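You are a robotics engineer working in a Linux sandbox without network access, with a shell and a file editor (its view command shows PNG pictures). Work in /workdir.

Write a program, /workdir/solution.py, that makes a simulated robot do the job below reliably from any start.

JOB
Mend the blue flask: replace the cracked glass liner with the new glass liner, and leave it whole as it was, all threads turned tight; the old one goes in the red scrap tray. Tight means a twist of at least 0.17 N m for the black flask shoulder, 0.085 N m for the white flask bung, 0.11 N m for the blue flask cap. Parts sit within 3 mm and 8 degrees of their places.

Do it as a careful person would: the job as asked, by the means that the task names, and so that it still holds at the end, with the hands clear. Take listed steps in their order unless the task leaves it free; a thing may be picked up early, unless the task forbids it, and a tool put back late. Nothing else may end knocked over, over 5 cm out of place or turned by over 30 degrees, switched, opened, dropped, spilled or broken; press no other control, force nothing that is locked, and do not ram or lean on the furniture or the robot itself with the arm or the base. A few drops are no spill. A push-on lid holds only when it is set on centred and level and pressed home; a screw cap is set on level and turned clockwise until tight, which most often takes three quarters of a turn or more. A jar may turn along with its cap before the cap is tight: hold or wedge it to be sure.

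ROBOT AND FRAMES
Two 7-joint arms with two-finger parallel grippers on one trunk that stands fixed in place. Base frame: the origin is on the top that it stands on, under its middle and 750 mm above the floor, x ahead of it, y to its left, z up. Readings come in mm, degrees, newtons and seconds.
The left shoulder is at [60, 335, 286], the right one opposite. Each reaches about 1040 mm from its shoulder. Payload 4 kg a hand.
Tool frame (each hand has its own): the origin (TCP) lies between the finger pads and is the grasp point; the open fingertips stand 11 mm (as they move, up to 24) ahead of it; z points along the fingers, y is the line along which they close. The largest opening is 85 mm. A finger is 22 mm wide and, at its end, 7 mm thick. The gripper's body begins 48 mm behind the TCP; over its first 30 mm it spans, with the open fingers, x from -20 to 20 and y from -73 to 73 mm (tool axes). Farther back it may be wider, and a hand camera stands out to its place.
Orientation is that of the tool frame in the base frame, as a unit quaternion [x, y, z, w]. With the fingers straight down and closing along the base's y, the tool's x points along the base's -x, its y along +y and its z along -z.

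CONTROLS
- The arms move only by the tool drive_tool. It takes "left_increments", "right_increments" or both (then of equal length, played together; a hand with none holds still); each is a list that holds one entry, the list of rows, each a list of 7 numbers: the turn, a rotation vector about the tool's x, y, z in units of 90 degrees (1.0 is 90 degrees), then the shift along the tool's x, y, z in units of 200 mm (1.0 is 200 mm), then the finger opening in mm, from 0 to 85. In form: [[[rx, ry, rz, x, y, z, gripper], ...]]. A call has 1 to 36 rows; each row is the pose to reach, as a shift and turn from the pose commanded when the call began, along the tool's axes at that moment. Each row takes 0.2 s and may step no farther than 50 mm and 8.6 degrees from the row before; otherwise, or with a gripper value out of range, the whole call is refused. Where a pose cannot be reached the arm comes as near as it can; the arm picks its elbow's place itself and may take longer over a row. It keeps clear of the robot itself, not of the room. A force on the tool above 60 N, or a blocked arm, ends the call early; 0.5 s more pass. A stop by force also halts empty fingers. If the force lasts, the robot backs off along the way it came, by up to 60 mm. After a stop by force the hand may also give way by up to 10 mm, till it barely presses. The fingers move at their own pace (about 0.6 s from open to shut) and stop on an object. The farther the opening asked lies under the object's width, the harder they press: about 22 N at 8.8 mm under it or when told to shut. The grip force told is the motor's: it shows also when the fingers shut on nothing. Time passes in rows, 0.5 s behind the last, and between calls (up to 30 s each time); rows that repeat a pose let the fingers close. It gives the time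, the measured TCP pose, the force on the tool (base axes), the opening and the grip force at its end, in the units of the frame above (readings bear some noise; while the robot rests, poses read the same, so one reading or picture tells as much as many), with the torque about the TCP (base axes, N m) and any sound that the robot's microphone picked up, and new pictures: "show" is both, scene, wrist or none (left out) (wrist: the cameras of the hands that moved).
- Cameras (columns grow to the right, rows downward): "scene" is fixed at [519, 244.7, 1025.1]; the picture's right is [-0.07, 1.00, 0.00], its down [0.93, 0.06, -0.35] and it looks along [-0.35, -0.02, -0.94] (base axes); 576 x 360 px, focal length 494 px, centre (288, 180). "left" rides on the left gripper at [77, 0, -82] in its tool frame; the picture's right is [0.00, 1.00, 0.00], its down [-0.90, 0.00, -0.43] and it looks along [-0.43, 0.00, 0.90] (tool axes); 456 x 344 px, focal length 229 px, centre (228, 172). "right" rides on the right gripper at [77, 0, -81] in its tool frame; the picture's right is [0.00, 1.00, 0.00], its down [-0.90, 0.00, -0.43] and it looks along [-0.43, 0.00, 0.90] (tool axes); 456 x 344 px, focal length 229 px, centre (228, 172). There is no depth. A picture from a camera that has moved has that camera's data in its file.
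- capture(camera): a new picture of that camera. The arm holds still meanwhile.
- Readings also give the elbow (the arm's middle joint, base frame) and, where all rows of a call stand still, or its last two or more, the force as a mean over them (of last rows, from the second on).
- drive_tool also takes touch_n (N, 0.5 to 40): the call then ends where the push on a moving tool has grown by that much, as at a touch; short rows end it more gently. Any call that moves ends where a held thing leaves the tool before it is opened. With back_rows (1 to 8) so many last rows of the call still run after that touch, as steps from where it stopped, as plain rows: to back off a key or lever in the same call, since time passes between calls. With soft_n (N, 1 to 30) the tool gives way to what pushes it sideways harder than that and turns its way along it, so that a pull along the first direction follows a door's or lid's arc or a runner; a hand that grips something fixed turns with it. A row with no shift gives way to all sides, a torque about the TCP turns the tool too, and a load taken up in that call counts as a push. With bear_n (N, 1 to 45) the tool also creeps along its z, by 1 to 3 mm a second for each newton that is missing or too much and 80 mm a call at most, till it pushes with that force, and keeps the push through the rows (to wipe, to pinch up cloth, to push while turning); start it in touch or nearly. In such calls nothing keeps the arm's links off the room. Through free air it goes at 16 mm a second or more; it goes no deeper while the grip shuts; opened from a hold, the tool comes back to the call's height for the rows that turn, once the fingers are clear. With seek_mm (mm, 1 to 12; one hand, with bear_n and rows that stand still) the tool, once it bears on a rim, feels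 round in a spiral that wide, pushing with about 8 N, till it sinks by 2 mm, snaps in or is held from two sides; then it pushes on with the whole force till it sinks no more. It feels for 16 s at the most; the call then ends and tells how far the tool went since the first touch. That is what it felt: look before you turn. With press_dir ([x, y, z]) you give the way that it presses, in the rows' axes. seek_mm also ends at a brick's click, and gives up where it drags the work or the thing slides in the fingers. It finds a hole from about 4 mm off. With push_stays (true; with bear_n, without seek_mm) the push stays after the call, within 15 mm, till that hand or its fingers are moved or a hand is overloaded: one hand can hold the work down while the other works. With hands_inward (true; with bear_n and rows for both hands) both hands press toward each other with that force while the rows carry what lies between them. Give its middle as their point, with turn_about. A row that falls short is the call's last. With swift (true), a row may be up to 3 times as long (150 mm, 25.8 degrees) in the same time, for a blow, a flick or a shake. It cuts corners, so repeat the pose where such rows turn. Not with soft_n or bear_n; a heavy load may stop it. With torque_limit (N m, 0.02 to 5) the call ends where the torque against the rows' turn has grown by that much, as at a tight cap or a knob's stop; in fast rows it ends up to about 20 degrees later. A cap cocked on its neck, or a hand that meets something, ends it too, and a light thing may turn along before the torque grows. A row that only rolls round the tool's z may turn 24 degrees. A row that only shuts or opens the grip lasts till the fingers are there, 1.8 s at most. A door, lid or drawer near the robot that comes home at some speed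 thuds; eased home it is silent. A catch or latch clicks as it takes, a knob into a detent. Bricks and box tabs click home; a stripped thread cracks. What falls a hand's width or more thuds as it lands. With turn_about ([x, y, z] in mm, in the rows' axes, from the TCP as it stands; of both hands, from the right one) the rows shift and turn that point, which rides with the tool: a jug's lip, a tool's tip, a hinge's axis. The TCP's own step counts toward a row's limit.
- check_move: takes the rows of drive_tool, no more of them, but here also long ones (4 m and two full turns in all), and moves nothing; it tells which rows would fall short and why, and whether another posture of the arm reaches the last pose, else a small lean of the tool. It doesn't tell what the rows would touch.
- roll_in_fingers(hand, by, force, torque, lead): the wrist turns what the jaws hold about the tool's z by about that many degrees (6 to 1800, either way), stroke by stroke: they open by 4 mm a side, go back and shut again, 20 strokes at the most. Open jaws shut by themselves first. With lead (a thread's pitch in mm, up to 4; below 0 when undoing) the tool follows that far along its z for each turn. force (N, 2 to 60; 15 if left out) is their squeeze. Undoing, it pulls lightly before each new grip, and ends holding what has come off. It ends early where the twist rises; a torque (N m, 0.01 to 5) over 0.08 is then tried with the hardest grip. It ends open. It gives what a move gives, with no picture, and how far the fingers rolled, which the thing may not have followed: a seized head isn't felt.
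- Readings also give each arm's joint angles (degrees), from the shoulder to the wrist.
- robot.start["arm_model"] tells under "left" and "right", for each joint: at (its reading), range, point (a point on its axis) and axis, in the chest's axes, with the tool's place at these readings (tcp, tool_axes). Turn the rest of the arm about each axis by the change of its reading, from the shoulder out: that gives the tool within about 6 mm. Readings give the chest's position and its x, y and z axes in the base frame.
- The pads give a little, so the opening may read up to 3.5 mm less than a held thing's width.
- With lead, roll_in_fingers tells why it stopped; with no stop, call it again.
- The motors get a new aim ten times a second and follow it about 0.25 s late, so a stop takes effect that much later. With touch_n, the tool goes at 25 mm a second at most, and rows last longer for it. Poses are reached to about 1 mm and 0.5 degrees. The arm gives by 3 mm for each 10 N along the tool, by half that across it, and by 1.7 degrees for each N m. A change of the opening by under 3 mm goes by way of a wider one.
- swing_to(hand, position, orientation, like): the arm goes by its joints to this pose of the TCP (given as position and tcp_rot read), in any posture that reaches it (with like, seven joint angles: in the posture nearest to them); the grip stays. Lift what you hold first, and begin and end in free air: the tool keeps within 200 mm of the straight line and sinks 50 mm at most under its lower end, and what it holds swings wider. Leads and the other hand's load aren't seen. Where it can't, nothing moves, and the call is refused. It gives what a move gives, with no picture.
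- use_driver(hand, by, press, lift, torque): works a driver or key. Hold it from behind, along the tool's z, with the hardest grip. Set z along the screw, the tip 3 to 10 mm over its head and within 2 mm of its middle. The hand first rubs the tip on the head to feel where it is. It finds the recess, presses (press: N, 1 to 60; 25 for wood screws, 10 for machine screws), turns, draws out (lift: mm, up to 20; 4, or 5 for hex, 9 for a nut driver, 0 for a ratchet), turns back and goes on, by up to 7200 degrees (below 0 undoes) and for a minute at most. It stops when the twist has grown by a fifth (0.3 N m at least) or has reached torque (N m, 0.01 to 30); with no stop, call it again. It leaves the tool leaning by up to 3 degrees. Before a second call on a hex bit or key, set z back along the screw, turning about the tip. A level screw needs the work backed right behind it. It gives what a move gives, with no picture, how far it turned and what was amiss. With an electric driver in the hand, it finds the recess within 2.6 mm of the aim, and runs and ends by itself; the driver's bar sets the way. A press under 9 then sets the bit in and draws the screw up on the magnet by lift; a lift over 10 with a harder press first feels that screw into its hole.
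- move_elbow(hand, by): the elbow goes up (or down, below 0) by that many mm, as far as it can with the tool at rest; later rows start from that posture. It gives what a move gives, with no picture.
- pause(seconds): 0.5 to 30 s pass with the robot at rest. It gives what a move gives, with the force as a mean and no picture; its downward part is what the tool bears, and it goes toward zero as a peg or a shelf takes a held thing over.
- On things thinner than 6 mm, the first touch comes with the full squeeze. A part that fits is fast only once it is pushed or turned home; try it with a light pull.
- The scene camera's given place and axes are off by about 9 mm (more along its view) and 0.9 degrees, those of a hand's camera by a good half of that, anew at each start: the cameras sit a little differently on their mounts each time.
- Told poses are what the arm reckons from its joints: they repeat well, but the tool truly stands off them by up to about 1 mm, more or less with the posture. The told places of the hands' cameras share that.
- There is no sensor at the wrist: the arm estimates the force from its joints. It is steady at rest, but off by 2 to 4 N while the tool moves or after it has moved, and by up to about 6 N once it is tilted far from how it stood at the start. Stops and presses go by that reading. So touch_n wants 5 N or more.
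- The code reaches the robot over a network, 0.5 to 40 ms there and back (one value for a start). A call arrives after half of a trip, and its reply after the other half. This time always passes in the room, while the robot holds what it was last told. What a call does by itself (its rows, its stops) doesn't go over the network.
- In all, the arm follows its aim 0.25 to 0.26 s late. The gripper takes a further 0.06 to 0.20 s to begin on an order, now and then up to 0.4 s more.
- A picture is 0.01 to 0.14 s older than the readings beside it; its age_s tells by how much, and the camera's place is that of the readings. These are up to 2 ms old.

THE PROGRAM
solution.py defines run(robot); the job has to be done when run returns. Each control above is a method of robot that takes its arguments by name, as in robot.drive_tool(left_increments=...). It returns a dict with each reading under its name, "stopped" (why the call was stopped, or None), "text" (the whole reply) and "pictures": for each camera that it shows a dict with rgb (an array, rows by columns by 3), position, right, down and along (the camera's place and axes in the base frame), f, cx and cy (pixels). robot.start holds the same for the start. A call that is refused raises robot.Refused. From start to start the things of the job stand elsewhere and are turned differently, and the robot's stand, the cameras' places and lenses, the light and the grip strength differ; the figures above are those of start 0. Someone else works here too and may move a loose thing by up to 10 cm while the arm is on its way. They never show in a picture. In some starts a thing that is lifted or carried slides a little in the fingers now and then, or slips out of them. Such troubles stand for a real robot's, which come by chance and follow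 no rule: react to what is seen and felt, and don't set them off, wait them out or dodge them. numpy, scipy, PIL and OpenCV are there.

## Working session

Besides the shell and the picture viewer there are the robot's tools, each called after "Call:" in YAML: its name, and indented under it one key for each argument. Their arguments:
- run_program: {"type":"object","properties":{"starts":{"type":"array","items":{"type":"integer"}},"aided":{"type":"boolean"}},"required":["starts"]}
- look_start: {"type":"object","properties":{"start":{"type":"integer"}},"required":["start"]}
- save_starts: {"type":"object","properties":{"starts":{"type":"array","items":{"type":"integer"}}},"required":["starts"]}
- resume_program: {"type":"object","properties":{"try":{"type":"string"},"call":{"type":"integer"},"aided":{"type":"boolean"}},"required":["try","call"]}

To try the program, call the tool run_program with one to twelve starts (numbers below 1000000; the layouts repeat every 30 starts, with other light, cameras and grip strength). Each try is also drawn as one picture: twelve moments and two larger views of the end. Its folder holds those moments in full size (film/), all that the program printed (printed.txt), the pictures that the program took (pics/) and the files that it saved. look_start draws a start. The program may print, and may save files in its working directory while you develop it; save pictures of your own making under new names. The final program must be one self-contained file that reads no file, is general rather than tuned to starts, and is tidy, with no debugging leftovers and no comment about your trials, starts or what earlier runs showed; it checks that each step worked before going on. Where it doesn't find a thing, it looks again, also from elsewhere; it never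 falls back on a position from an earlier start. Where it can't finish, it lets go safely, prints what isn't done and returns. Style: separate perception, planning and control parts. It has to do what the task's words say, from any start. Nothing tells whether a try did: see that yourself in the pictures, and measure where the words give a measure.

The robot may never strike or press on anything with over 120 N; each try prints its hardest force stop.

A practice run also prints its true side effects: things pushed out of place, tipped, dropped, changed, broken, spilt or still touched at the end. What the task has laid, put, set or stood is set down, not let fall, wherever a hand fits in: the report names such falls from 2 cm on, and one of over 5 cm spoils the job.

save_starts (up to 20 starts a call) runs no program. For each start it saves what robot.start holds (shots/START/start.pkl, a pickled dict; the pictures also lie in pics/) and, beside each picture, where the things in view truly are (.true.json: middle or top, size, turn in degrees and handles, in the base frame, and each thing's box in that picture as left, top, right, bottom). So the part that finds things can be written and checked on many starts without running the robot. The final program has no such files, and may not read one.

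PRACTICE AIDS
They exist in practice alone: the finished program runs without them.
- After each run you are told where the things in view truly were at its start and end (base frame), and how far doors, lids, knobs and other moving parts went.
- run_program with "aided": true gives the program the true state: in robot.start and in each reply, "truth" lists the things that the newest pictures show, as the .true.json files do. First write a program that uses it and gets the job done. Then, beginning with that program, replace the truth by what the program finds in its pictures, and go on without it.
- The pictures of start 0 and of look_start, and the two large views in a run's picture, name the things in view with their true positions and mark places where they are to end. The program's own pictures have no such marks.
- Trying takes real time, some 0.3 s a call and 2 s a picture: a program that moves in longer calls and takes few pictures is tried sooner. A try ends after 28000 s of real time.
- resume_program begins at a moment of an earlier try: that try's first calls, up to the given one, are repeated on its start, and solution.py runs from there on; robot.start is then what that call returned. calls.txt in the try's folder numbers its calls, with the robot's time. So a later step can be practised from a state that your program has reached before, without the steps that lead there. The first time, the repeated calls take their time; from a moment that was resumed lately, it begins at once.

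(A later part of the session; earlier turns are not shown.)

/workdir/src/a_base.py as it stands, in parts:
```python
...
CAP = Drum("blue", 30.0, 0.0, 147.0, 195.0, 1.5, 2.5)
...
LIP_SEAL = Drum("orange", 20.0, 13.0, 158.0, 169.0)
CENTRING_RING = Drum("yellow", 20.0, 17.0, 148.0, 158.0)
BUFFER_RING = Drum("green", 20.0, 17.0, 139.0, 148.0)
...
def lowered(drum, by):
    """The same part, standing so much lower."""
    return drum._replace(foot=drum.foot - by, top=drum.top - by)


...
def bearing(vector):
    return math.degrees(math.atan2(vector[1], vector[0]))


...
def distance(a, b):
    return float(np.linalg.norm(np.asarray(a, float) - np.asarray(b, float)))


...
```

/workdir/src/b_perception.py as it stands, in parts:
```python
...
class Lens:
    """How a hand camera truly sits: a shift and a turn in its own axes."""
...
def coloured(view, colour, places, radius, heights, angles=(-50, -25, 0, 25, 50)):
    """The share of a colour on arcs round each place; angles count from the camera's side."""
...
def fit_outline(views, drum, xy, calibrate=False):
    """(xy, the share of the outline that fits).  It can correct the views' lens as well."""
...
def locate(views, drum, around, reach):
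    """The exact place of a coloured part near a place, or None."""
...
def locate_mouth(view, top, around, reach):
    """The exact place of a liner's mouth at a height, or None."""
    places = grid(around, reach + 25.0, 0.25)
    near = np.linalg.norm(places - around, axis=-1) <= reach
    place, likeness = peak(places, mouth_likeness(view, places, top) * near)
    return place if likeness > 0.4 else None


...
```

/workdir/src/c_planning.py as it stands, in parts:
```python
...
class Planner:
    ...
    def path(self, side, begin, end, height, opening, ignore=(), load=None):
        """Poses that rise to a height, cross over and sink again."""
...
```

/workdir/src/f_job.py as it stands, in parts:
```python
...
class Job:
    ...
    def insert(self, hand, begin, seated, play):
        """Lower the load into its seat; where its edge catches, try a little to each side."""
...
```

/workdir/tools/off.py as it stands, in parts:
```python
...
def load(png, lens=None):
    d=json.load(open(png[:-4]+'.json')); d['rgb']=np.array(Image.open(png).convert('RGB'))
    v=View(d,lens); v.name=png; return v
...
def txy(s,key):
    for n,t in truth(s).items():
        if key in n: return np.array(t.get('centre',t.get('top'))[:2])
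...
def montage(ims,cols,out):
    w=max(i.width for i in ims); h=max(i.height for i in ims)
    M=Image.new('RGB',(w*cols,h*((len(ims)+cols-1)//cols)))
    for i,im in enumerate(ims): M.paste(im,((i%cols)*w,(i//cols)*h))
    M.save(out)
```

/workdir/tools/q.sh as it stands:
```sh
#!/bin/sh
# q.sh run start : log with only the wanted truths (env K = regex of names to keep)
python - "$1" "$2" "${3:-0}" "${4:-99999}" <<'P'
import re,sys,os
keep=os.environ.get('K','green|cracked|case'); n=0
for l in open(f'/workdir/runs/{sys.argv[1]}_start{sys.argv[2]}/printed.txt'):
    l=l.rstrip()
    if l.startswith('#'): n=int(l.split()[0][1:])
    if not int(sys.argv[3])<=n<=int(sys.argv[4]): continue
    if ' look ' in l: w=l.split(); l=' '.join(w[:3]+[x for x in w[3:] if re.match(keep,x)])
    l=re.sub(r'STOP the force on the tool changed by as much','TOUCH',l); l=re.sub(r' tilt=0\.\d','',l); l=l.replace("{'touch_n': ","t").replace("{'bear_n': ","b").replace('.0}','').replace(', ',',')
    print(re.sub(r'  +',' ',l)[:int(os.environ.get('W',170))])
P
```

```bash
cd /workdir && K='shoulder|cap|case' tools/q.sh 048 8 17 62; echo; K='green|new|case' tools/q.sh 048 0 | sed -n '/STEP 5/,/STEP 7/p'
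```

```text
#17 [53.2] l n=1 p=[175.7,649.5,235.4] yaw=-240 F=[-0.3,-0.6,1.2] w=80.4
#18 [57.6] l n=19 p=[175.6,649.6,234.7] yaw=-170 F=[0.2,2.0,1.9] w=80.4
#19 [58.5] l n=2 p=[175.6,649.4,214.3] yaw=-170 F=[-0.7,1.6,2.3] w=80.4
#20 [60.8] l n=9 t7 p=[175.3,649.4,173.4] yaw=-170 F=[-0.4,1.4,1.9] w=80.4
#21 [61.5] l n=1 p=[175.3,649.3,173.8] yaw=-170 F=[-0.7,1.7,0.6] w=80.4
#22 [62.2] l n=1 p=[175.1,649.2,182.0] yaw=-170 F=[-0.3,2.2,1.0] w=80.4
#23 [63.1] l n=2 p=[176.4,649.2,173.8] yaw=-170 F=[-1.5,0.6,1.2] w=80.4
#24 [64.8] l n=1 p=[176.4,649.5,174.0] yaw=-170 F=[-1.7,1.0,1.5] w=58.8
#25 [66.7] l n=7 b40 p=[176.9,651.2,165.1] yaw=-170 F=[-2.4,-3.5,39.0] w=58.8
#26 [69.5] l n=8 b40 p=[175.6,653.0,165.5] yaw=-80 F=[-3.4,-3.3,41.2] w=58.8
#27 [71.4] l n=7 b3 p=[176.0,650.2,166.8] yaw=-80 F=[-2.1,2.9,3.3] w=58.8
#28 [72.5] l n=1 p=[176.1,650.2,165.7] yaw=-80 F=[-0.9,1.2,2.4] w=80.4
#29 [74.5] l n=6 p=[175.6,649.3,173.7] yaw=-170 F=[-1.3,1.2,1.7] w=80.4
#30 [75.4] l n=2 p=[176.4,649.6,160.4] yaw=-170 F=[-0.9,-0.2,3.0] w=80.4
#31 [77.0] l n=1 p=[176.3,650.1,160.6] yaw=-170 F=[-1.7,0.4,3.4] w=63.6
#32 [80.7] l n=10 b7 p=[176.5,649.8,161.3] yaw=-50 F=[-1.2,2.7,7.8] w=63.2
#33 [82.0] l n=1 p=[176.5,649.6,161.3] yaw=-50 F=[-0.3,2.1,0.6] w=80.0
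#34 [84.3] l n=8 p=[176.2,649.4,166.4] yaw=-170 F=[-0.9,1.6,0.7] w=80.0
#35 [85.3] l n=2 p=[175.6,649.8,161.6] yaw=-170 F=[-0.8,1.5,1.9] w=80.0
#36 [86.9] l n=1 p=[175.6,649.8,161.7] yaw=-170 F=[-0.6,0.0,1.4] w=62.4
#37 [90.5] l n=10 b7 p=[176.6,649.6,162.8] yaw=-50 F=[0.2,-1.0,8.7] w=62.4
#38 [92.0] l n=1 p=[176.6,649.6,162.8] yaw=-50 F=[-0.3,1.7,0.9] w=80.8
#39 [94.5] l n=7 p=[175.4,650.3,168.6] yaw=-170 F=[0.0,0.7,2.2] w=80.8
#40 [95.4] l n=2 p=[175.7,648.3,162.5] yaw=-170 F=[0.1,0.5,2.0] w=80.8
#41 [96.3] l n=2 p=[175.6,649.7,162.8] yaw=-170 F=[-0.8,0.6,1.8] w=80.8
#42 [97.7] l n=1 p=[175.6,649.9,162.9] yaw=-170 F=[-1.3,-0.7,4.9] w=62.4
#43 [101.3] l n=10 b7 p=[176.2,649.7,163.8] yaw=-50 F=[-0.3,1.5,6.1] w=61.9
#44 [102.7] l n=1 p=[176.2,649.8,163.8] yaw=-50 F=[-0.4,0.6,1.0] w=80.4
#45 [105.0] l n=7 p=[174.9,649.4,169.9] yaw=-170 F=[-0.1,3.2,0.1] w=80.4
#46 [105.9] l n=2 p=[176.2,649.5,163.7] yaw=-170 F=[-0.3,1.2,1.9] w=80.4
#47 [107.5] l n=1 p=[176.3,649.8,164.0] yaw=-170 F=[-1.0,1.1,1.2] w=63.2
#48 [111.1] l n=10 b7 p=[176.5,649.6,164.5] yaw=-50 F=[-2.0,1.1,7.3] w=63.2
#49 [112.5] l n=1 p=[176.4,649.5,164.6] yaw=-50 F=[-1.0,0.8,1.7] w=80.4
#50 [114.9] l n=8 p=[176.7,649.0,170.2] yaw=-170 F=[-0.7,1.1,1.7] w=80.4
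#51 [115.8] l n=2 p=[175.2,649.5,164.7] yaw=-170 F=[-1.1,1.8,1.3] w=80.4
#52 [117.4] l n=1 p=[175.2,649.6,164.8] yaw=-170 F=[-1.1,1.1,2.4] w=62.4
#53 [121.0] l n=10 b7 p=[175.5,650.0,164.9] yaw=-50 F=[0.9,1.6,5.6] w=61.9
#54 [122.3] l n=1 p=[175.6,650.0,164.9] yaw=-50 F=[-0.4,0.6,0.3] w=80.4
#55 [123.9] l n=5 p=[175.0,649.9,171.0] yaw=-110 F=[-1.0,1.2,1.8] w=80.4
#56 [124.8] l n=2 p=[175.8,648.9,176.6] yaw=-110 F=[-1.4,2.3,-0.1] w=80.4
#57 [126.4] l n=1 p=[175.8,649.0,176.6] yaw=-110 F=[-1.7,1.9,0.4] w=58.8
#58 [127.1] l n=1 p=[175.8,649.0,176.6] yaw=-110 F=[-1.8,1.7,0.2] w=58.8
#59 [129.6] l n=10 p=[176.1,649.0,226.7] yaw=-110 F=[-1.7,0.7,-1.4] w=58.8
#60 [130.5] l n=2 p=[176.4,649.0,266.4] yaw=-110 F=[-0.4,0.8,0.0] w=58.8
#61 look left shoulder:[176,651,241]y59t0 cap:[176,651,266]y59t0 case:[176,651,69]y104t0
#62 [136.1] l n=25 t7 p=[175.4,649.0,176.6] yaw=-110 F=[-1.4,1.1,2.4] w=58.8 TOUCH

STEP 5 put the new liner in after call 131
#132 [295.4] l n=1 p=[153.1,46.3,235.2] yaw=-152 tilt=23.6 F=[1.7,0.5,-0.1] w=56.4
#133 [302.5] l n=32 p=[202.7,461.0,236.6] yaw=-267 F=[1.3,-0.1,1.3] w=56.4
#134 look left new:[202,464,75]y-29t0 green:[301,153,5]y-180t0 case:[174,350,69]y95t0
#135 [308.5] l n=27 p=[202.5,461.5,236.1] yaw=-137 F=[0.7,0.0,1.0] w=56.4
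#136 look left new:[202,464,75]y-29t0 green:[301,153,5]y-180t0 case:[174,350,69]y95t0
#137 [314.6] l n=27 p=[202.5,461.3,236.2] yaw=-7 F=[0.9,-0.3,1.1] w=56.4
#138 look left new:[202,464,75]y-29t0 green:[301,153,5]y-180t0 case:[174,350,69]y95t0
#139 [320.6] l n=27 p=[202.5,461.9,236.4] yaw=-137 tilt=23.7 F=[1.5,1.7,-0.8] w=56.4
#140 [321.5] l n=2 p=[202.5,461.9,236.4] yaw=-137 tilt=23.6 F=[1.6,1.8,-0.8] w=56.4
#141 look left new:[202,464,75]y-29t0 green:[301,153,5]y-180t0 case:[174,350,69]y95t0
#142 [322.8] l n=3 p=[202.3,463.2,196.2] yaw=-137 tilt=23.7 F=[1.3,1.5,-1.2] w=56.4
#143 look left new:[202,464,75]y-29t0 green:[301,153,5]y-180t0 case:[174,350,69]y95t0
DBG hover the new liner [202.7 463.9] [202.20358056 462.85934629]
#144 [323.8] l n=2 p=[201.5,462.6,186.5] yaw=-137 tilt=23.7 F=[1.6,1.3,-0.3] w=56.4
#145 [324.7] l n=2 p=[202.6,462.5,185.4] yaw=-137 tilt=24.1 F=[0.6,1.1,0.1] w=56.4
#146 [326.6] l n=7 t7 p=[202.3,462.6,150.5] yaw=-137 tilt=24.2 F=[1.6,1.5,-0.4] w=56.4
#147 [327.8] l n=1 p=[202.3,462.6,150.6] yaw=-137 tilt=24.1 F=[1.8,1.7,-0.6] w=33.3
#148 [329.1] l n=4 p=[202.5,463.1,180.9] yaw=-137 tilt=24.1 F=[1.3,0.7,-0.7] w=33.3
#149 [334.1] l n=22 p=[175.2,349.7,329.5] yaw=-171 tilt=23.9 F=[0.9,0.2,0.6] w=32.7
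#150 look left new:[176,350,252]y-65t1 green:[301,153,5]y-180t0 case:[174,350,69]y95t0
#151 [336.4] l n=9 p=[175.0,349.4,291.0] yaw=-171 tilt=23.9 F=[2.0,0.6,0.7] w=32.7
#152 [339.5] l n=33 t7 p=[175.1,349.0,248.8] yaw=-171 tilt=24.0 F=[0.3,1.1,0.5] w=32.7 TOUCH
#153 [340.4] l n=2 p=[174.7,350.0,252.6] yaw=-171 tilt=23.9 F=[-0.5,1.1,-1.1] w=32.7
#154 [341.9] l n=36 t7 p=[174.4,350.1,249.0] yaw=-171 tilt=24.0 F=[-0.5,1.1,0.4] w=32.7 TOUCH
DBG insert [0. 0.] 249.0
#155 [343.0] l n=3 p=[175.1,349.6,254.3] yaw=-170 tilt=24.0 F=[-1.4,0.6,-0.1] w=32.7
#156 [343.9] l n=2 p=[177.0,349.6,253.6] yaw=-170 tilt=24.0 F=[-1.5,0.4,-0.4] w=32.7
#157 [349.1] l n=23 t7 p=[176.2,349.7,169.1] yaw=-170 tilt=24.1 F=[-1.5,1.5,2.3] w=32.7 TOUCH
#158 [350.0] l n=2 p=[176.5,349.4,173.3] yaw=-171 tilt=24.0 F=[-2.8,1.5,0.6] w=32.7
#159 [351.4] l n=6 t7 p=[176.5,349.7,169.3] yaw=-171 tilt=23.9 F=[-2.6,1.3,3.2] w=32.7 TOUCH
DBG insert [1.3 0. ] 169.3
#160 [352.4] l n=1 p=[176.5,349.7,169.3] yaw=-171 tilt=23.9 F=[-1.1,0.5,2.4] w=56.4
#161 [353.5] l n=3 p=[176.2,348.9,214.9] yaw=-171 tilt=23.8 F=[0.3,1.5,1.3] w=56.4
STEP 6 put the buffer ring back after call 161
#162 [358.7] l n=23 p=[258.5,527.1,450.1] yaw=-135 F=[1.3,2.0,0.8] w=56.4
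#163 [366.7] r n=35 p=[173.8,348.2,236.0] yaw=-219 tilt=1.6 F=[-0.4,0.3,-2.0] w=56.1
#164 look right new:[176,349,91]y-65t0 case:[176,350,69]y95t0
#165 [371.5] r n=19 p=[174.0,348.0,236.4] yaw=-175 tilt=1.5 F=[1.0,0.3,-1.2] w=56.1
#166 look right new:[176,349,91]y-65t0 green:[301,153,5]y-180t0 case:[176,350,69]y95t0
#167 [376.3] r n=19 p=[173.9,348.2,236.2] yaw=-129 tilt=1.7 F=[0.1,1.0,-1.1] w=56.1
#168 look right new:[176,349,91]y-65t0 green:[301,153,5]y-180t0 case:[176,350,69]y95t0
DBG neck [175.6 348.2]
#169 [377.2] r n=1 p=[173.9,348.1,236.6] yaw=-129 tilt=1.7 F=[0.2,1.0,-0.9] w=56.1
#170 [383.3] r n=27 p=[299.9,152.3,234.6] yaw=-36 F=[-0.1,1.1,-2.3] w=56.1
#171 [384.2] r n=2 p=[300.3,152.3,235.3] yaw=-36 F=[-0.3,1.0,-2.1] w=56.1
#172 look right new:[176,349,91]y-65t0 green:[301,153,5]y-180t0 case:[176,350,69]y95t0
#173 [386.1] r n=6 p=[299.7,152.4,54.1] yaw=-36 F=[0.6,-0.5,-1.6] w=56.1
#174 look right new:[176,349,91]y-65t0 green:[301,153,5]y-180t0 case:[176,350,69]y95t0
DBG hover the buffer ring [301.1 152.3] None
#175 [387.1] r n=1 p=[300.0,152.4,54.4] yaw=-36 F=[0.5,-0.5,-1.5] w=21.6
#176 [388.0] r n=2 p=[309.4,165.3,44.7] yaw=-36 F=[0.0,0.5,-1.1] w=21.6
#177 [388.9] r n=2 p=[311.1,165.9,44.1] yaw=-36 F=[0.6,0.5,-2.3] w=21.6
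#178 [390.2] r n=4 t7 p=[311.6,166.4,28.2] yaw=-36 F=[0.5,0.9,-0.4] w=21.6
#179 [391.2] r n=2 p=[311.6,166.4,28.3] yaw=-36 F=[0.2,0.8,-0.3] w=21.6
#180 [392.1] r n=2 p=[310.7,165.5,28.2] yaw=-36 F=[0.4,0.7,-0.7] w=21.6
#181 [393.2] r n=1 p=[310.7,165.5,28.2] yaw=-37 F=[-0.3,0.0,-0.9] w=5.7
#182 [394.6] r n=4 p=[310.6,165.0,59.1] yaw=-37 F=[-0.1,0.6,-1.8] w=5.7
#183 [400.6] r n=26 p=[175.3,347.5,234.9] yaw=-119 tilt=1.7 F=[-0.7,-0.3,-1.7] w=5.7
#184 [401.7] r n=3 p=[192.4,338.0,198.1] yaw=-120 F=[0.0,0.1,-2.3] w=5.7
#185 [402.6] r n=2 p=[193.5,338.2,196.5] yaw=-119 F=[0.0,0.7,-1.5] w=5.7
#186 [403.5] r n=2 p=[192.9,338.3,197.6] yaw=-119 F=[0.4,1.0,-1.4] w=5.7
#187 look right new:[176,349,91]y-65t0 green:[178,346,174]y100t1 case:[176,350,69]y95t0
#188 [405.1] r n=5 t6 p=[193.5,339.3,190.6] yaw=-119 F=[0.2,-0.1,3.6] w=6.0
DBG hook None
#189 [408.3] r n=13 p=[187.9,341.1,191.8] yaw=-119 F=[0.8,0.0,1.4] w=6.0
#190 look right new:[173,351,92]y-64t2 green:[173,349,170]y100t6 case:[174,351,70]y95t2
#191 [409.2] r n=1 p=[186.8,341.3,190.6] yaw=-119 F=[-1.1,0.9,1.6] w=15.9
#192 [410.6] r n=4 p=[187.1,341.7,214.7] yaw=-119 F=[0.3,0.3,-1.1] w=15.9
#193 [411.7] r n=1 p=[187.1,341.7,214.6] yaw=-119 F=[0.3,0.0,-1.3] w=56.1
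#194 look right new:[176,350,91]y-64t0 green:[179,346,165]y97t25 case:[176,350,69]y94t0
#195 [417.3] r n=23 p=[175.3,348.1,234.9] yaw=-130 tilt=1.5 F=[-0.1,-0.3,-1.2] w=56.1
#196 look right new:[176,350,91]y-64t0 green:[179,346,165]y97t25 case:[176,350,69]y94t0
#197 [422.1] r n=19 p=[175.1,348.3,235.5] yaw=-175 tilt=1.5 F=[0.0,-0.6,-1.7] w=56.1
#198 look right new:[176,350,91]y-64t0 green:[179,346,165]y97t25 case:[176,350,69]y94t0
#199 [426.9] r n=19 p=[175.3,348.6,235.2] yaw=-220 tilt=1.4 F=[-0.2,0.9,-2.0] w=56.1
#200 look right new:[176,350,91]y-64t0 green:[179,346,165]y97t25 case:[176,350,69]y94t0
#201 [428.1] r n=1 p=[175.4,348.6,235.3] yaw=-220 tilt=1.4 F=[-0.3,1.2,-2.1] w=36.9
#202 [433.4] r n=22 p=[176.1,348.7,235.2] yaw=-130 tilt=1.2 F=[0.8,0.1,-2.2] w=36.9
#203 [434.5] r n=2 p=[176.4,347.9,205.2] yaw=-130 F=[0.5,-0.1,-1.9] w=36.9
#204 [437.9] r n=13 t10 p=[177.1,348.0,178.4] yaw=-130 F=[0.5,0.4,-0.1] w=37.5 TOUCH
#205 [438.8] r n=2 p=[175.4,348.9,181.7] yaw=-129 F=[0.2,1.1,-0.7] w=36.9
#206 [441.1] r n=9 t10 p=[176.8,348.5,175.8] yaw=-129 F=[0.7,-0.1,0.3] w=38.1 TOUCH
#207 [442.0] r n=2 p=[175.2,348.1,180.8] yaw=-129 F=[0.1,0.4,-1.7] w=36.9
#208 [444.0] r n=7 t10 p=[175.9,348.5,173.8] yaw=-129 F=[0.8,-0.6,9.0] w=38.4
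DBG press green None 171.0
#209 [445.7] r n=6 p=[175.4,348.4,215.7] yaw=-129 F=[-0.4,0.4,-2.3] w=36.9
#210 [446.8] r n=1 p=[175.2,348.4,215.4] yaw=-129 F=[-0.5,0.3,-2.6] w=56.1
#211 look right new:[174,351,91]y-60t0 green:[181,344,162]y88t54 case:[174,350,69]y95t0
#212 [451.6] r n=19 p=[175.1,348.5,235.7] yaw=-120 tilt=1.6 F=[0.6,0.9,-1.3] w=56.1
#213 look right new:[174,351,91]y-60t0 green:[181,344,162]y88t54 case:[174,350,69]y95t0
#214 [457.2] r n=23 p=[175.1,347.7,234.7] yaw=-170 tilt=1.5 F=[1.3,0.3,-3.3] w=56.1
#215 look right new:[174,351,91]y-60t0 green:[181,344,162]y88t54 case:[174,350,69]y95t0
#216 [462.0] r n=19 p=[175.5,348.5,235.6] yaw=-219 tilt=1.6 F=[0.4,-0.2,-0.1] w=56.1
#217 look right new:[174,351,91]y-60t0 green:[181,344,162]y88t54 case:[174,350,69]y95t0
#218 [463.2] r n=1 p=[175.5,348.5,235.4] yaw=-219 tilt=1.6 F=[0.2,-0.2,0.1] w=36.9
#219 [467.9] r n=19 p=[172.7,348.9,235.0] yaw=-189 tilt=1.3 F=[-0.1,0.6,-1.9] w=36.9
#220 [468.8] r n=2 p=[173.7,348.9,204.6] yaw=-189 F=[0.6,0.0,0.4] w=36.9
#221 [471.4] r n=13 t10 p=[172.8,348.6,188.0] yaw=-189 F=[-0.6,-0.8,0.8] w=37.5 TOUCH
#222 [472.3] r n=2 p=[174.6,349.5,191.7] yaw=-190 F=[-0.6,-0.3,-0.4] w=37.2
#223 [474.7] r n=13 t10 p=[174.2,349.1,187.2] yaw=-190 F=[0.3,-0.9,-0.6] w=38.4 TOUCH
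DBG press green 187.2 171.0
#224 [476.0] r n=4 p=[174.7,348.8,214.2] yaw=-190 F=[-0.4,-0.9,-1.5] w=36.9
#225 [477.1] r n=1 p=[174.7,348.8,214.3] yaw=-190 F=[-0.2,-0.9,-1.2] w=56.1
#226 look right new:[174,351,91]y-60t0 green:[181,344,161]y90t54 case:[175,351,69]y96t0
STEP 7 put the upper rings back after call 226
```

```bash
cd /workdir && K='green|new|case|yellow|orange' tools/q.sh 048 22 | sed -n '/STEP 5/,/STEP 9/p' | grep -v "^#[0-9]* \[.*n=[0-9]* p=.*w=5[56]"
```

```text
STEP 5 put the new liner in after call 120
#122 [295.0] move_r n=0 {'by': 52.67084761697572} p=[257.7,-528.1,451.3] yaw=-225 F=[-0.7,0.3,1.1] w=55.9
#126 look left new:[223,-239,75]y-40t0 green:[358,-410,5]y-56t0 orange:[301,-143,16]y156t0 case:[175,-101,69]y-79t0
#128 [311.5] move_l n=0 {'by': 49.46202347213875} p=[221.7,-238.5,235.4] yaw=-254 F=[-0.3,-1.8,-2.6] w=56.4
#129 look left new:[223,-239,75]y-40t0 yellow:[301,-142,5]y156t0 orange:[301,-143,16]y156t0 case:[175,-101,69]y-79t0
#131 look left new:[223,-239,75]y-40t0 yellow:[301,-142,5]y156t0 orange:[301,-143,16]y156t0 case:[175,-101,69]y-79t0
#134 look left new:[223,-239,75]y-40t0 yellow:[301,-142,5]y156t0 orange:[301,-143,16]y156t0 case:[175,-101,69]y-79t0
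#136 look left new:[223,-239,75]y-40t0 yellow:[301,-142,5]y156t0 orange:[301,-143,16]y156t0 case:[175,-101,69]y-79t0
DBG hover the new liner [ 223.7 -241.3] [ 223.57682582 -239.5600292 ]
#138 [328.6] l n=7 t7 p=[223.2,-239.0,151.0] yaw=-254 F=[0.0,-2.8,2.3] w=56.4
#139 [330.2] l n=1 p=[223.2,-239.0,151.2] yaw=-254 F=[0.4,-3.1,2.0] w=34.0
#140 [331.5] l n=4 p=[223.1,-239.2,181.2] yaw=-254 F=[1.2,-1.1,-1.7] w=34.0
#141 [336.4] l n=22 p=[174.8,-101.1,330.7] yaw=-255 F=[0.6,-1.6,-1.2] w=34.0
#142 look left new:[175,-101,254]y-41t0 yellow:[301,-142,5]y156t0 orange:[301,-143,16]y156t0 case:[175,-101,69]y-79t0
#143 [338.8] l n=9 p=[174.4,-100.4,291.4] yaw=-255 F=[0.7,-1.4,-1.6] w=34.0
#144 [342.1] l n=33 t7 p=[174.5,-100.5,246.0] yaw=-255 F=[0.5,-1.7,-1.4] w=34.0 TOUCH
#145 [343.0] l n=2 p=[174.3,-100.4,250.8] yaw=-255 F=[-0.4,-0.7,-1.9] w=34.0
#146 [350.7] l n=36 t7 p=[175.0,-100.1,179.2] yaw=-255 F=[0.9,-2.2,-1.7] w=34.0
#147 [352.8] l n=8 t7 p=[174.7,-100.2,167.3] yaw=-255 F=[-0.9,-0.3,5.6] w=34.0
DBG insert [0. 0.] None
STEP 6 put the buffer ring back after call 149
#152 look right new:[174,-99,91]y-40t0 yellow:[301,-142,5]y156t0 orange:[301,-143,16]y156t0 case:[174,-99,69]y-79t0
#154 look right new:[174,-99,91]y-40t0 green:[358,-410,5]y-56t0 yellow:[301,-142,5]y156t0 orange:[301,-143,16]y156t0 case:[174,-99,69]y-79t0
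#156 look right new:[174,-99,91]y-40t0 green:[358,-410,5]y-56t0 yellow:[301,-142,5]y156t0 orange:[301,-143,16]y156t0 case:[174,-99,69]y-79t0
DBG neck [ 174.3 -100.2]
#160 look right new:[174,-99,91]y-40t0 green:[358,-410,5]y-56t0 yellow:[301,-142,5]y156t0 orange:[301,-143,16]y156t0 case:[174,-99,69]y-79t0
#162 look right new:[174,-99,91]y-40t0 green:[358,-410,5]y-56t0 yellow:[301,-142,5]y156t0 orange:[301,-143,16]y156t0 case:[174,-99,69]y-79t0
DBG hover the buffer ring [ 357.7 -411.4] None
#163 [390.9] r n=1 p=[358.6,-412.2,56.0] yaw=-95 F=[0.1,-0.5,0.3] w=22.1
#164 [391.9] r n=2 p=[375.5,-413.0,45.7] yaw=-95 F=[-1.1,0.6,1.0] w=22.1
#165 [392.8] r n=2 p=[374.4,-412.8,44.1] yaw=-95 F=[-0.7,-0.2,1.4] w=22.1
#166 [394.1] r n=4 t7 p=[374.6,-412.6,28.3] yaw=-95 F=[-0.1,-0.7,-0.2] w=22.1
#167 [395.0] r n=1 p=[374.7,-412.6,28.4] yaw=-95 F=[0.0,-0.7,0.2] w=6.0
#168 [396.3] r n=4 p=[374.3,-412.9,59.0] yaw=-95 F=[-0.4,0.4,-1.2] w=6.0
#169 [401.4] r n=23 p=[175.0,-98.8,234.3] yaw=-117 F=[-0.2,0.6,0.1] w=5.5
#170 [402.6] r n=3 p=[193.0,-108.0,196.2] yaw=-117 F=[1.0,1.3,1.3] w=5.5
#171 [403.5] r n=2 p=[192.4,-108.5,196.1] yaw=-117 F=[1.9,0.5,1.3] w=5.5
#172 look right new:[174,-99,91]y-40t0 green:[177,-101,174]y-74t6 yellow:[301,-142,5]y156t0 orange:[301,-143,16]y156t0 case:[174,-99,69]y-79t0
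#173 [405.2] r n=5 t6 p=[192.5,-108.1,190.1] yaw=-117 F=[0.5,0.8,2.4] w=6.0 TOUCH
DBG hook 190.1
#174 [408.2] r n=12 p=[186.9,-106.4,190.5] yaw=-117 F=[0.6,0.7,1.2] w=6.0
#175 look right new:[173,-99,91]y-41t1 green:[172,-99,169]y-74t8 yellow:[301,-142,5]y156t0 orange:[301,-143,16]y156t0 case:[174,-99,69]y-80t1
#176 [409.6] r n=1 p=[186.9,-106.4,190.5] yaw=-117 F=[0.6,-0.2,0.7] w=16.1
#177 [410.9] r n=4 p=[186.8,-106.2,215.4] yaw=-117 F=[-0.3,-0.6,0.2] w=16.1
#179 look right new:[176,-100,91]y-41t0 green:[176,-101,143]y-72t0 yellow:[301,-142,5]y156t0 orange:[301,-143,16]y156t0 case:[175,-100,69]y-80t0
STEP 7 put the upper rings back after call 179
#181 look right new:[176,-100,91]y-41t0 green:[176,-101,143]y-72t0 yellow:[301,-142,5]y156t0 orange:[301,-143,16]y156t0 case:[175,-100,69]y-80t0
#183 look right new:[176,-100,91]y-41t0 green:[176,-101,143]y-72t0 yellow:[301,-142,5]y156t0 orange:[301,-143,16]y156t0 case:[175,-100,69]y-80t0
#185 look right new:[176,-100,91]y-41t0 green:[176,-101,143]y-72t0 yellow:[301,-142,5]y156t0 orange:[301,-143,16]y156t0 case:[175,-100,69]y-80t0
DBG neck [ 176.1 -101.5]
#190 look right new:[176,-100,91]y-41t0 green:[176,-101,143]y-72t0 yellow:[301,-142,5]y156t0 orange:[301,-143,16]y156t0 case:[175,-100,69]y-80t0
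#192 look right new:[176,-100,91]y-41t0 yellow:[301,-142,5]y156t0 orange:[301,-143,16]y156t0 case:[175,-100,69]y-80t0
DBG hover the pair of upper rings [ 301.2 -144.5] None
#194 [446.3] r n=7 t7 p=[300.8,-144.8,23.7] yaw=-232 F=[-0.2,-0.4,-0.6] w=55.9
#195 [447.7] r n=1 p=[300.8,-144.7,23.6] yaw=-232 F=[0.4,-0.3,0.4] w=40.5
#196 [449.0] r n=4 p=[301.3,-144.6,53.8] yaw=-232 F=[0.1,0.0,0.1] w=40.5
#197 [455.8] r n=31 p=[176.4,-101.8,234.7] yaw=-117 F=[1.5,0.2,-0.3] w=40.5
#198 [456.9] r n=3 p=[175.9,-102.0,193.7] yaw=-117 F=[0.1,0.9,0.1] w=40.5
#199 look right new:[176,-100,91]y-41t0 green:[176,-101,143]y-72t0 yellow:[175,-104,176]y-89t1 orange:[175,-104,186]y-89t1 case:[175,-100,69]y-80t0
#200 [458.6] r n=14 t7 p=[176.3,-100.8,187.6] yaw=-117 F=[0.7,0.2,0.3] w=40.5 TOUCH
#201 [459.5] r n=2 p=[176.0,-102.6,192.2] yaw=-116 F=[-0.1,-0.4,0.1] w=40.5
#202 [461.3] r n=13 t7 p=[176.0,-101.8,186.0] yaw=-116 F=[0.6,-0.4,0.6] w=40.5 TOUCH
DBG seals 186.0
#203 [463.0] r n=6 p=[175.9,-101.9,214.9] yaw=-117 F=[-2.0,0.2,0.2] w=40.5
#204 [470.4] r n=31 p=[286.4,-171.7,74.0] yaw=-245 F=[0.2,-0.4,0.0] w=40.5
#205 [473.9] r n=14 t7 p=[287.4,-172.8,22.6] yaw=-245 F=[1.0,1.0,0.7] w=40.5 TOUCH
#210 look left new:[176,-100,91]y-42t0 green:[176,-101,143]y-72t0 yellow:[287,-170,5]y142t0 orange:[287,-170,16]y143t0 case:[176,-100,69]y-80t0
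#212 look left new:[176,-100,91]y-42t0 green:[176,-101,143]y-72t0 yellow:[287,-170,5]y142t0 orange:[287,-170,16]y143t0 case:[176,-100,69]y-80t0
#214 [503.1] move_l n=0 {'by': 139.7256036237368} p=[174.3,-99.9,233.5] yaw=-25 F=[-1.5,-1.6,-0.7] w=56.4
#215 look left new:[176,-100,91]y-42t0 green:[176,-101,143]y-72t0 yellow:[287,-170,5]y142t0 orange:[287,-170,16]y143t0 case:[176,-100,69]y-80t0
DBG neck [ 176.4 -101.8]
#219 look left new:[176,-100,91]y-42t0 green:[176,-101,143]y-72t0 yellow:[287,-170,5]y142t0 orange:[287,-170,16]y143t0 case:[176,-100,69]y-80t0
#222 look left new:[176,-100,91]y-42t0 green:[176,-101,143]y-72t0 yellow:[287,-170,5]y142t0 orange:[287,-170,16]y143t0 case:[176,-100,69]y-80t0
DBG hover the pair of upper rings [ 286.8 -171.4] None
#224 [516.4] l n=7 t7 p=[287.5,-170.9,24.1] yaw=-246 F=[-0.2,-1.5,1.0] w=56.4
#226 [518.4] l n=1 p=[286.6,-171.8,24.4] yaw=-245 F=[-2.4,-2.9,-0.7] w=40.5
#227 [519.7] l n=4 p=[286.6,-171.5,55.0] yaw=-245 F=[-0.2,-0.7,-1.2] w=40.5
#228 [524.9] l n=23 p=[176.0,-102.4,235.2] yaw=-255 F=[-0.3,-0.1,-1.5] w=40.5
#229 [526.0] l n=3 p=[176.4,-102.8,193.7] yaw=-255 F=[0.3,-2.2,-1.6] w=40.5
#230 [526.9] l n=2 p=[176.3,-102.7,193.8] yaw=-255 F=[-0.2,-1.5,-2.4] w=40.5
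#231 [527.8] l n=2 p=[176.9,-102.1,193.9] yaw=-255 F=[0.2,-2.1,-1.2] w=40.5
#232 look left new:[176,-100,91]y-42t0 green:[176,-101,143]y-72t0 yellow:[177,-100,175]y132t1 orange:[177,-100,185]y133t1 case:[176,-100,69]y-80t0
#233 [531.4] l n=14 t7 p=[177.0,-102.1,171.8] yaw=-255 F=[-1.0,-1.2,0.4] w=40.5 TOUCH
DBG seals 171.8
#236 look left new:[176,-100,91]y-42t0 green:[176,-101,143]y-72t0 yellow:[176,-100,153]y132t0 orange:[176,-100,164]y134t0 case:[176,-100,69]y-80t0
#237 [534.6] l n=1 p=[176.2,-101.9,214.9] yaw=-255 F=[-1.0,-0.5,-1.5] w=27.6
#238 [538.9] l n=19 p=[176.5,-101.9,234.8] yaw=-255 F=[-0.3,-1.6,-1.5] w=27.6
#239 [539.8] l n=2 p=[176.1,-101.0,204.7] yaw=-255 F=[-0.8,-2.7,0.6] w=27.6
#240 [540.7] l n=2 p=[175.9,-102.1,205.2] yaw=-255 F=[-1.5,-2.5,-0.5] w=27.6
#241 [542.4] l n=6 t10 p=[176.5,-103.0,192.5] yaw=-255 F=[0.6,1.6,8.4] w=27.6
DBG press orange None 192.0
#242 [543.7] l n=4 p=[176.4,-101.9,215.5] yaw=-255 F=[-2.2,-1.2,-2.2] w=27.6
#244 look left new:[176,-100,91]y-42t0 green:[176,-101,143]y-72t0 yellow:[177,-100,153]y132t0 orange:[177,-100,164]y134t0 case:[176,-100,69]y-80t0
DBG rings [True,True,True]
STEP 8 put the top back after call 244
#246 [553.3] r n=1 p=[257.0,-526.1,449.9] yaw=-225 F=[-0.1,-0.2,0.2] w=80.5
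#247 [559.2] r n=27 p=[289.0,-30.0,232.9] yaw=-127 F=[1.4,-0.1,-0.5] w=80.5
#248 [560.1] r n=2 p=[287.3,-31.8,235.6] yaw=-127 F=[1.2,0.2,-0.5] w=80.5
#249 [561.0] r n=2 p=[287.4,-31.7,235.4] yaw=-127 F=[1.3,0.5,-0.6] w=80.5
#250 look right new:[176,-100,91]y-42t0 green:[176,-101,143]y-72t0 yellow:[177,-100,153]y132t0 orange:[177,-100,164]y134t0 case:[176,-100,69]y-80t0
#251 [562.5] r n=4 p=[287.2,-32.1,120.5] yaw=-127 F=[0.5,-0.1,0.0] w=80.5
#252 look right new:[176,-100,91]y-42t0 green:[176,-101,143]y-72t0 yellow:[177,-100,153]y132t0 orange:[177,-100,164]y134t0 case:[176,-100,69]y-80t0
DBG hover the flask's top [286.3 -31.9] None
#253 [563.4] r n=2 p=[286.7,-32.8,110.8] yaw=-127 F=[0.2,0.3,-0.2] w=80.5
#254 [564.3] r n=2 p=[286.6,-31.1,109.7] yaw=-127 F=[-0.3,-0.4,-0.7] w=80.5
#255 [567.2] r n=12 t7 p=[286.2,-31.2,52.0] yaw=-127 F=[-1.1,-0.3,0.8] w=80.5
#256 [568.9] r n=1 p=[286.3,-31.7,52.1] yaw=-127 F=[-1.2,0.6,0.2] w=59.6
#257 [570.2] r n=4 p=[286.3,-31.9,81.7] yaw=-127 F=[0.3,-0.9,-0.9] w=59.6
#258 [575.3] r n=23 p=[175.9,-101.6,251.4] yaw=-117 F=[1.2,1.0,0.1] w=59.6
#259 [577.0] r n=6 p=[175.9,-101.8,229.1] yaw=-117 F=[-0.1,0.7,0.3] w=59.6
#260 [580.5] r n=15 t7 p=[176.3,-100.6,181.0] yaw=-117 F=[-0.2,-0.9,-0.4] w=59.6 TOUCH
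#261 [581.4] r n=2 p=[175.7,-101.6,185.6] yaw=-117 F=[0.3,-0.8,-2.1] w=59.6
#262 [583.2] r n=7 t7 p=[175.6,-102.0,176.5] yaw=-117 F=[1.1,1.2,0.7] w=59.6 TOUCH
#263 [584.2] r n=2 p=[176.0,-101.4,179.8] yaw=-117 F=[-1.4,1.2,-1.7] w=59.6
#264 [585.5] r n=5 t7 p=[175.9,-101.2,176.4] yaw=-117 F=[-1.0,0.3,1.0] w=59.6 TOUCH
DBG insert [0. 0.] 176.4
#265 [586.4] r n=1 p=[176.4,-101.9,176.5] yaw=-117 F=[0.2,-0.2,-0.6] w=80.7
#266 look right new:[175,-100,91]y-42t0 green:[176,-101,143]y-72t0 yellow:[176,-100,153]y132t0 orange:[176,-100,164]y134t0 case:[176,-100,69]y-80t0
STEP 9 screw the top tight after call 266
```

```bash
cd /workdir && cat > tools/t_bias.py <<'P'
import sys; sys.path.insert(0,'/workdir/tools')
from off import *
def looks(run):
    L=[l.split() for l in open(f'{run}/printed.txt') if re.match(r'#\d+ look',l)]
    fs=[f for f in sorted(glob.glob(f'{run}/pics/*.png')) if '/000_' not in f]
    assert len(L)==len(fs),(len(L),len(fs))
    out=[]
    for l,f in zip(L,fs):
        T={m[1]:(np.array([int(m[2]),int(m[3]),int(m[4])],float),int(m[6])) for w in l[3:] if (m:=re.match(r'(\w+):\[(-?\d+),(-?\d+),(-?\d+)\]y(-?\d+)t(\d+)',w))}
        out.append((int(l[0][1:]),l[2],f,T))
    return out
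def calib(run,side):
    s=int(run.split('start')[1]); F=txy(s,'flask cap'); lens=Lens()
    L=[x for x in looks(run) if x[1]==side]
    vs=[load(x[2],lens) for x in L[:6]]
    if len(vs)<6: return None
    xy,_=fit_outline(vs[:3],CAP,F,True); xy,sh=fit_outline(vs,CAP,xy,True)
    return lens,xy-F,sh,vs,L
def split(v,est,true):
    h=-v.told_axes[:2,1]; h=h/np.linalg.norm(h); e=est-true
    return round(float(e@h),1), round(float(e@np.array([-h[1],h[0]])),1)
if __name__=='__main__':
  for run in sys.argv[1:]:
    for side in ('left','right'):
        c=calib(run,side)
        if not c: continue
        lens,d,sh,vs,L=c
        print(run,side,'lens',lens.error.round(1),'axis err',d.round(1),round(sh,2),'yaws',[round(bearing(-v.told_axes[:2,1])) for v in vs[:3]])
        res={}
        for n,_,f,T in L[6:]:
            v=load(f,lens)
            for key,drum,z in (('orange',lowered(LIP_SEAL,148),16),('green',lowered(BUFFER_RING,139),5),('cap',lowered(CAP,120),51),('new',None,75),('new',None,91)):
                if key in T and abs(T[key][0][2]-z)<1.5 and distance(T[key][0][:2],v.told_place[:2])<120 and v.told_place[2]<(260 if drum else 330):
                    t=T[key][0][:2]
                    e=locate([v],drum,t,6.) if drum else locate_mouth(v,z+75.,t,6.)
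                    if e is not None: res.setdefault(key+str(z),[]).append(split(v,e,t))
        for k,r in res.items(): print('   ',k,'ahead,left',r[:9])
P
python tools/t_bias.py runs/048_start22 runs/048_start0 runs/035_start8 runs/035_start22 runs/035_start0; python - <<'P'
import sys; sys.path.insert(0,'/workdir/tools')
from t_bias import *
ims=[]
for run in ('runs/048_start8','runs/035_start8','runs/048_start0','runs/048_start22'):
    for side in ('left','right'):
        c=calib(run,side)
        if not c: continue
        for n,_,f,T in c[4][6:7]:
            if 'green' in T or 'shoulder' in T:
                v=load(f,c[0]); F=txy(int(run.split('start')[1]),'flask cap')+c[1]
                print(run,n,[round(float(coloured(v,r.colour,F,r.radius,(r.foot+3,r.top-3),(-30,-15,0,15,30))),2) for r in (BUFFER_RING,CENTRING_RING,LIP_SEAL)])
                ims.append(Image.open(f).crop((128,60,328,260)).resize((500,500),Image.LANCZOS))
montage(ims,4,'/workdir/view/a.png')
P
```

```text
runs/048_start22 left lens [-1.9 -0.7 -1.9  0.1  0.4  0.2] axis err [-0.1 -1. ] 0.51 yaws [155, -75, 55]
    new75 ahead,left [(1.9, -0.2), (2.1, -0.1), (0.0, 0.6), (3.5, 0.5), (2.4, 0.1)]
    new91 ahead,left [(1.1, -0.7), (4.0, -0.6), (0.4, 1.6), (-0.3, -0.2), (-0.7, 0.2)]
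    orange16 ahead,left [(1.2, -0.7)]
runs/048_start22 right lens [-0.5 -4.   9.7 -0.2  0.1  0.4] axis err [-0.  -1.4] 0.56 yaws [-69, 61, -169]
    new91 ahead,left [(3.3, -0.6), (0.9, -0.7), (1.3, 1.2), (0.4, -0.9), (3.3, -0.6), (0.8, -0.4), (1.7, 1.7)]
    green5 ahead,left [(-1.4, 0.2)]
    orange16 ahead,left [(1.3, -0.8)]
    cap51 ahead,left [(-1.3, -1.4)]
runs/048_start0 left lens [ 3.4 -5.3 -5.6  0.5 -0.2 -0. ] axis err [ 0.1 -0.4] 0.54 yaws [-126, 4, 134]
    new75 ahead,left [(3.0, -0.1), (0.6, -0.9), (0.9, 0.6), (0.4, -0.3), (0.5, -0.5)]
runs/048_start0 right lens [-0.5  0.3  4.3  0.3 -0.2  0.5] axis err [-0.3 -1.1] 0.55 yaws [-46, 10, 61]
    new91 ahead,left [(1.3, -0.9), (0.4, -0.5), (0.0, 0.0), (-0.8, -1.1), (-0.8, -1.3), (0.9, -1.3), (1.8, -1.4), (-0.3, -1.2), (-0.4, -0.8)]
    green5 ahead,left [(-0.5, 0.5)]
    orange16 ahead,left [(0.9, -0.8)]
runs/035_start8 left lens [ 2.2  2.4  5.3 -0.6  0.4  0.3] axis err [ 0.5 -0.6] 0.56 yaws [-57, 73, -157]
    new75 ahead,left [(1.6, -0.2), (1.4, -0.4)]
    new91 ahead,left [(0.7, -0.5), (1.0, -1.2), (1.3, -1.4), (3.3, -0.4)]
    green5 ahead,left [(-1.0, 0.0)]
    orange16 ahead,left [(1.7, 0.2)]
    cap51 ahead,left [(-0.7, -1.2)]
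runs/035_start22 left lens [-2.1 -0.8 -1.8  0.   0.4  0.2] axis err [-0.1 -1.1] 0.53 yaws [155, -75, 55]
    new75 ahead,left [(3.2, 0.4), (2.2, -0.4)]
    new91 ahead,left [(4.3, 0.4)]
runs/035_start22 right lens [-1.  -4.2  9.6 -0.2  0.3  0.2] axis err [-0.  -1.5] 0.53 yaws [-69, 61, -169]
    green5 ahead,left [(-0.7, -0.2)]
    new91 ahead,left [(0.2, -2.1), (0.2, -2.1)]
    orange16 ahead,left [(2.5, -0.8)]
    cap51 ahead,left [(-1.8, -0.9)]
runs/035_start0 left lens [ 3.7 -6.2 -5.6  0.3 -0.2  0.1] axis err [ 0.2 -0.4] 0.53 yaws [-126, 4, 134]
    new75 ahead,left [(0.6, -0.9), (1.4, -0.6)]
runs/035_start0 right lens [-0.6  0.4  4.2  0.4 -0.2  0.4] axis err [-0.1 -1. ] 0.56 yaws [-46, 9, 62]
runs/048_start8 61 [0.01, 0.35, 1.0]
runs/035_start8 63 [0.0, 0.88, 0.91]
runs/048_start0 131 [0.0, 0.0, 0.0]
runs/048_start0 87 [0.0, 0.83, 0.56]
runs/048_start22 126 [0.0, 0.0, 0.0]
runs/048_start22 78 [0.0, 0.95, 0.55]
```

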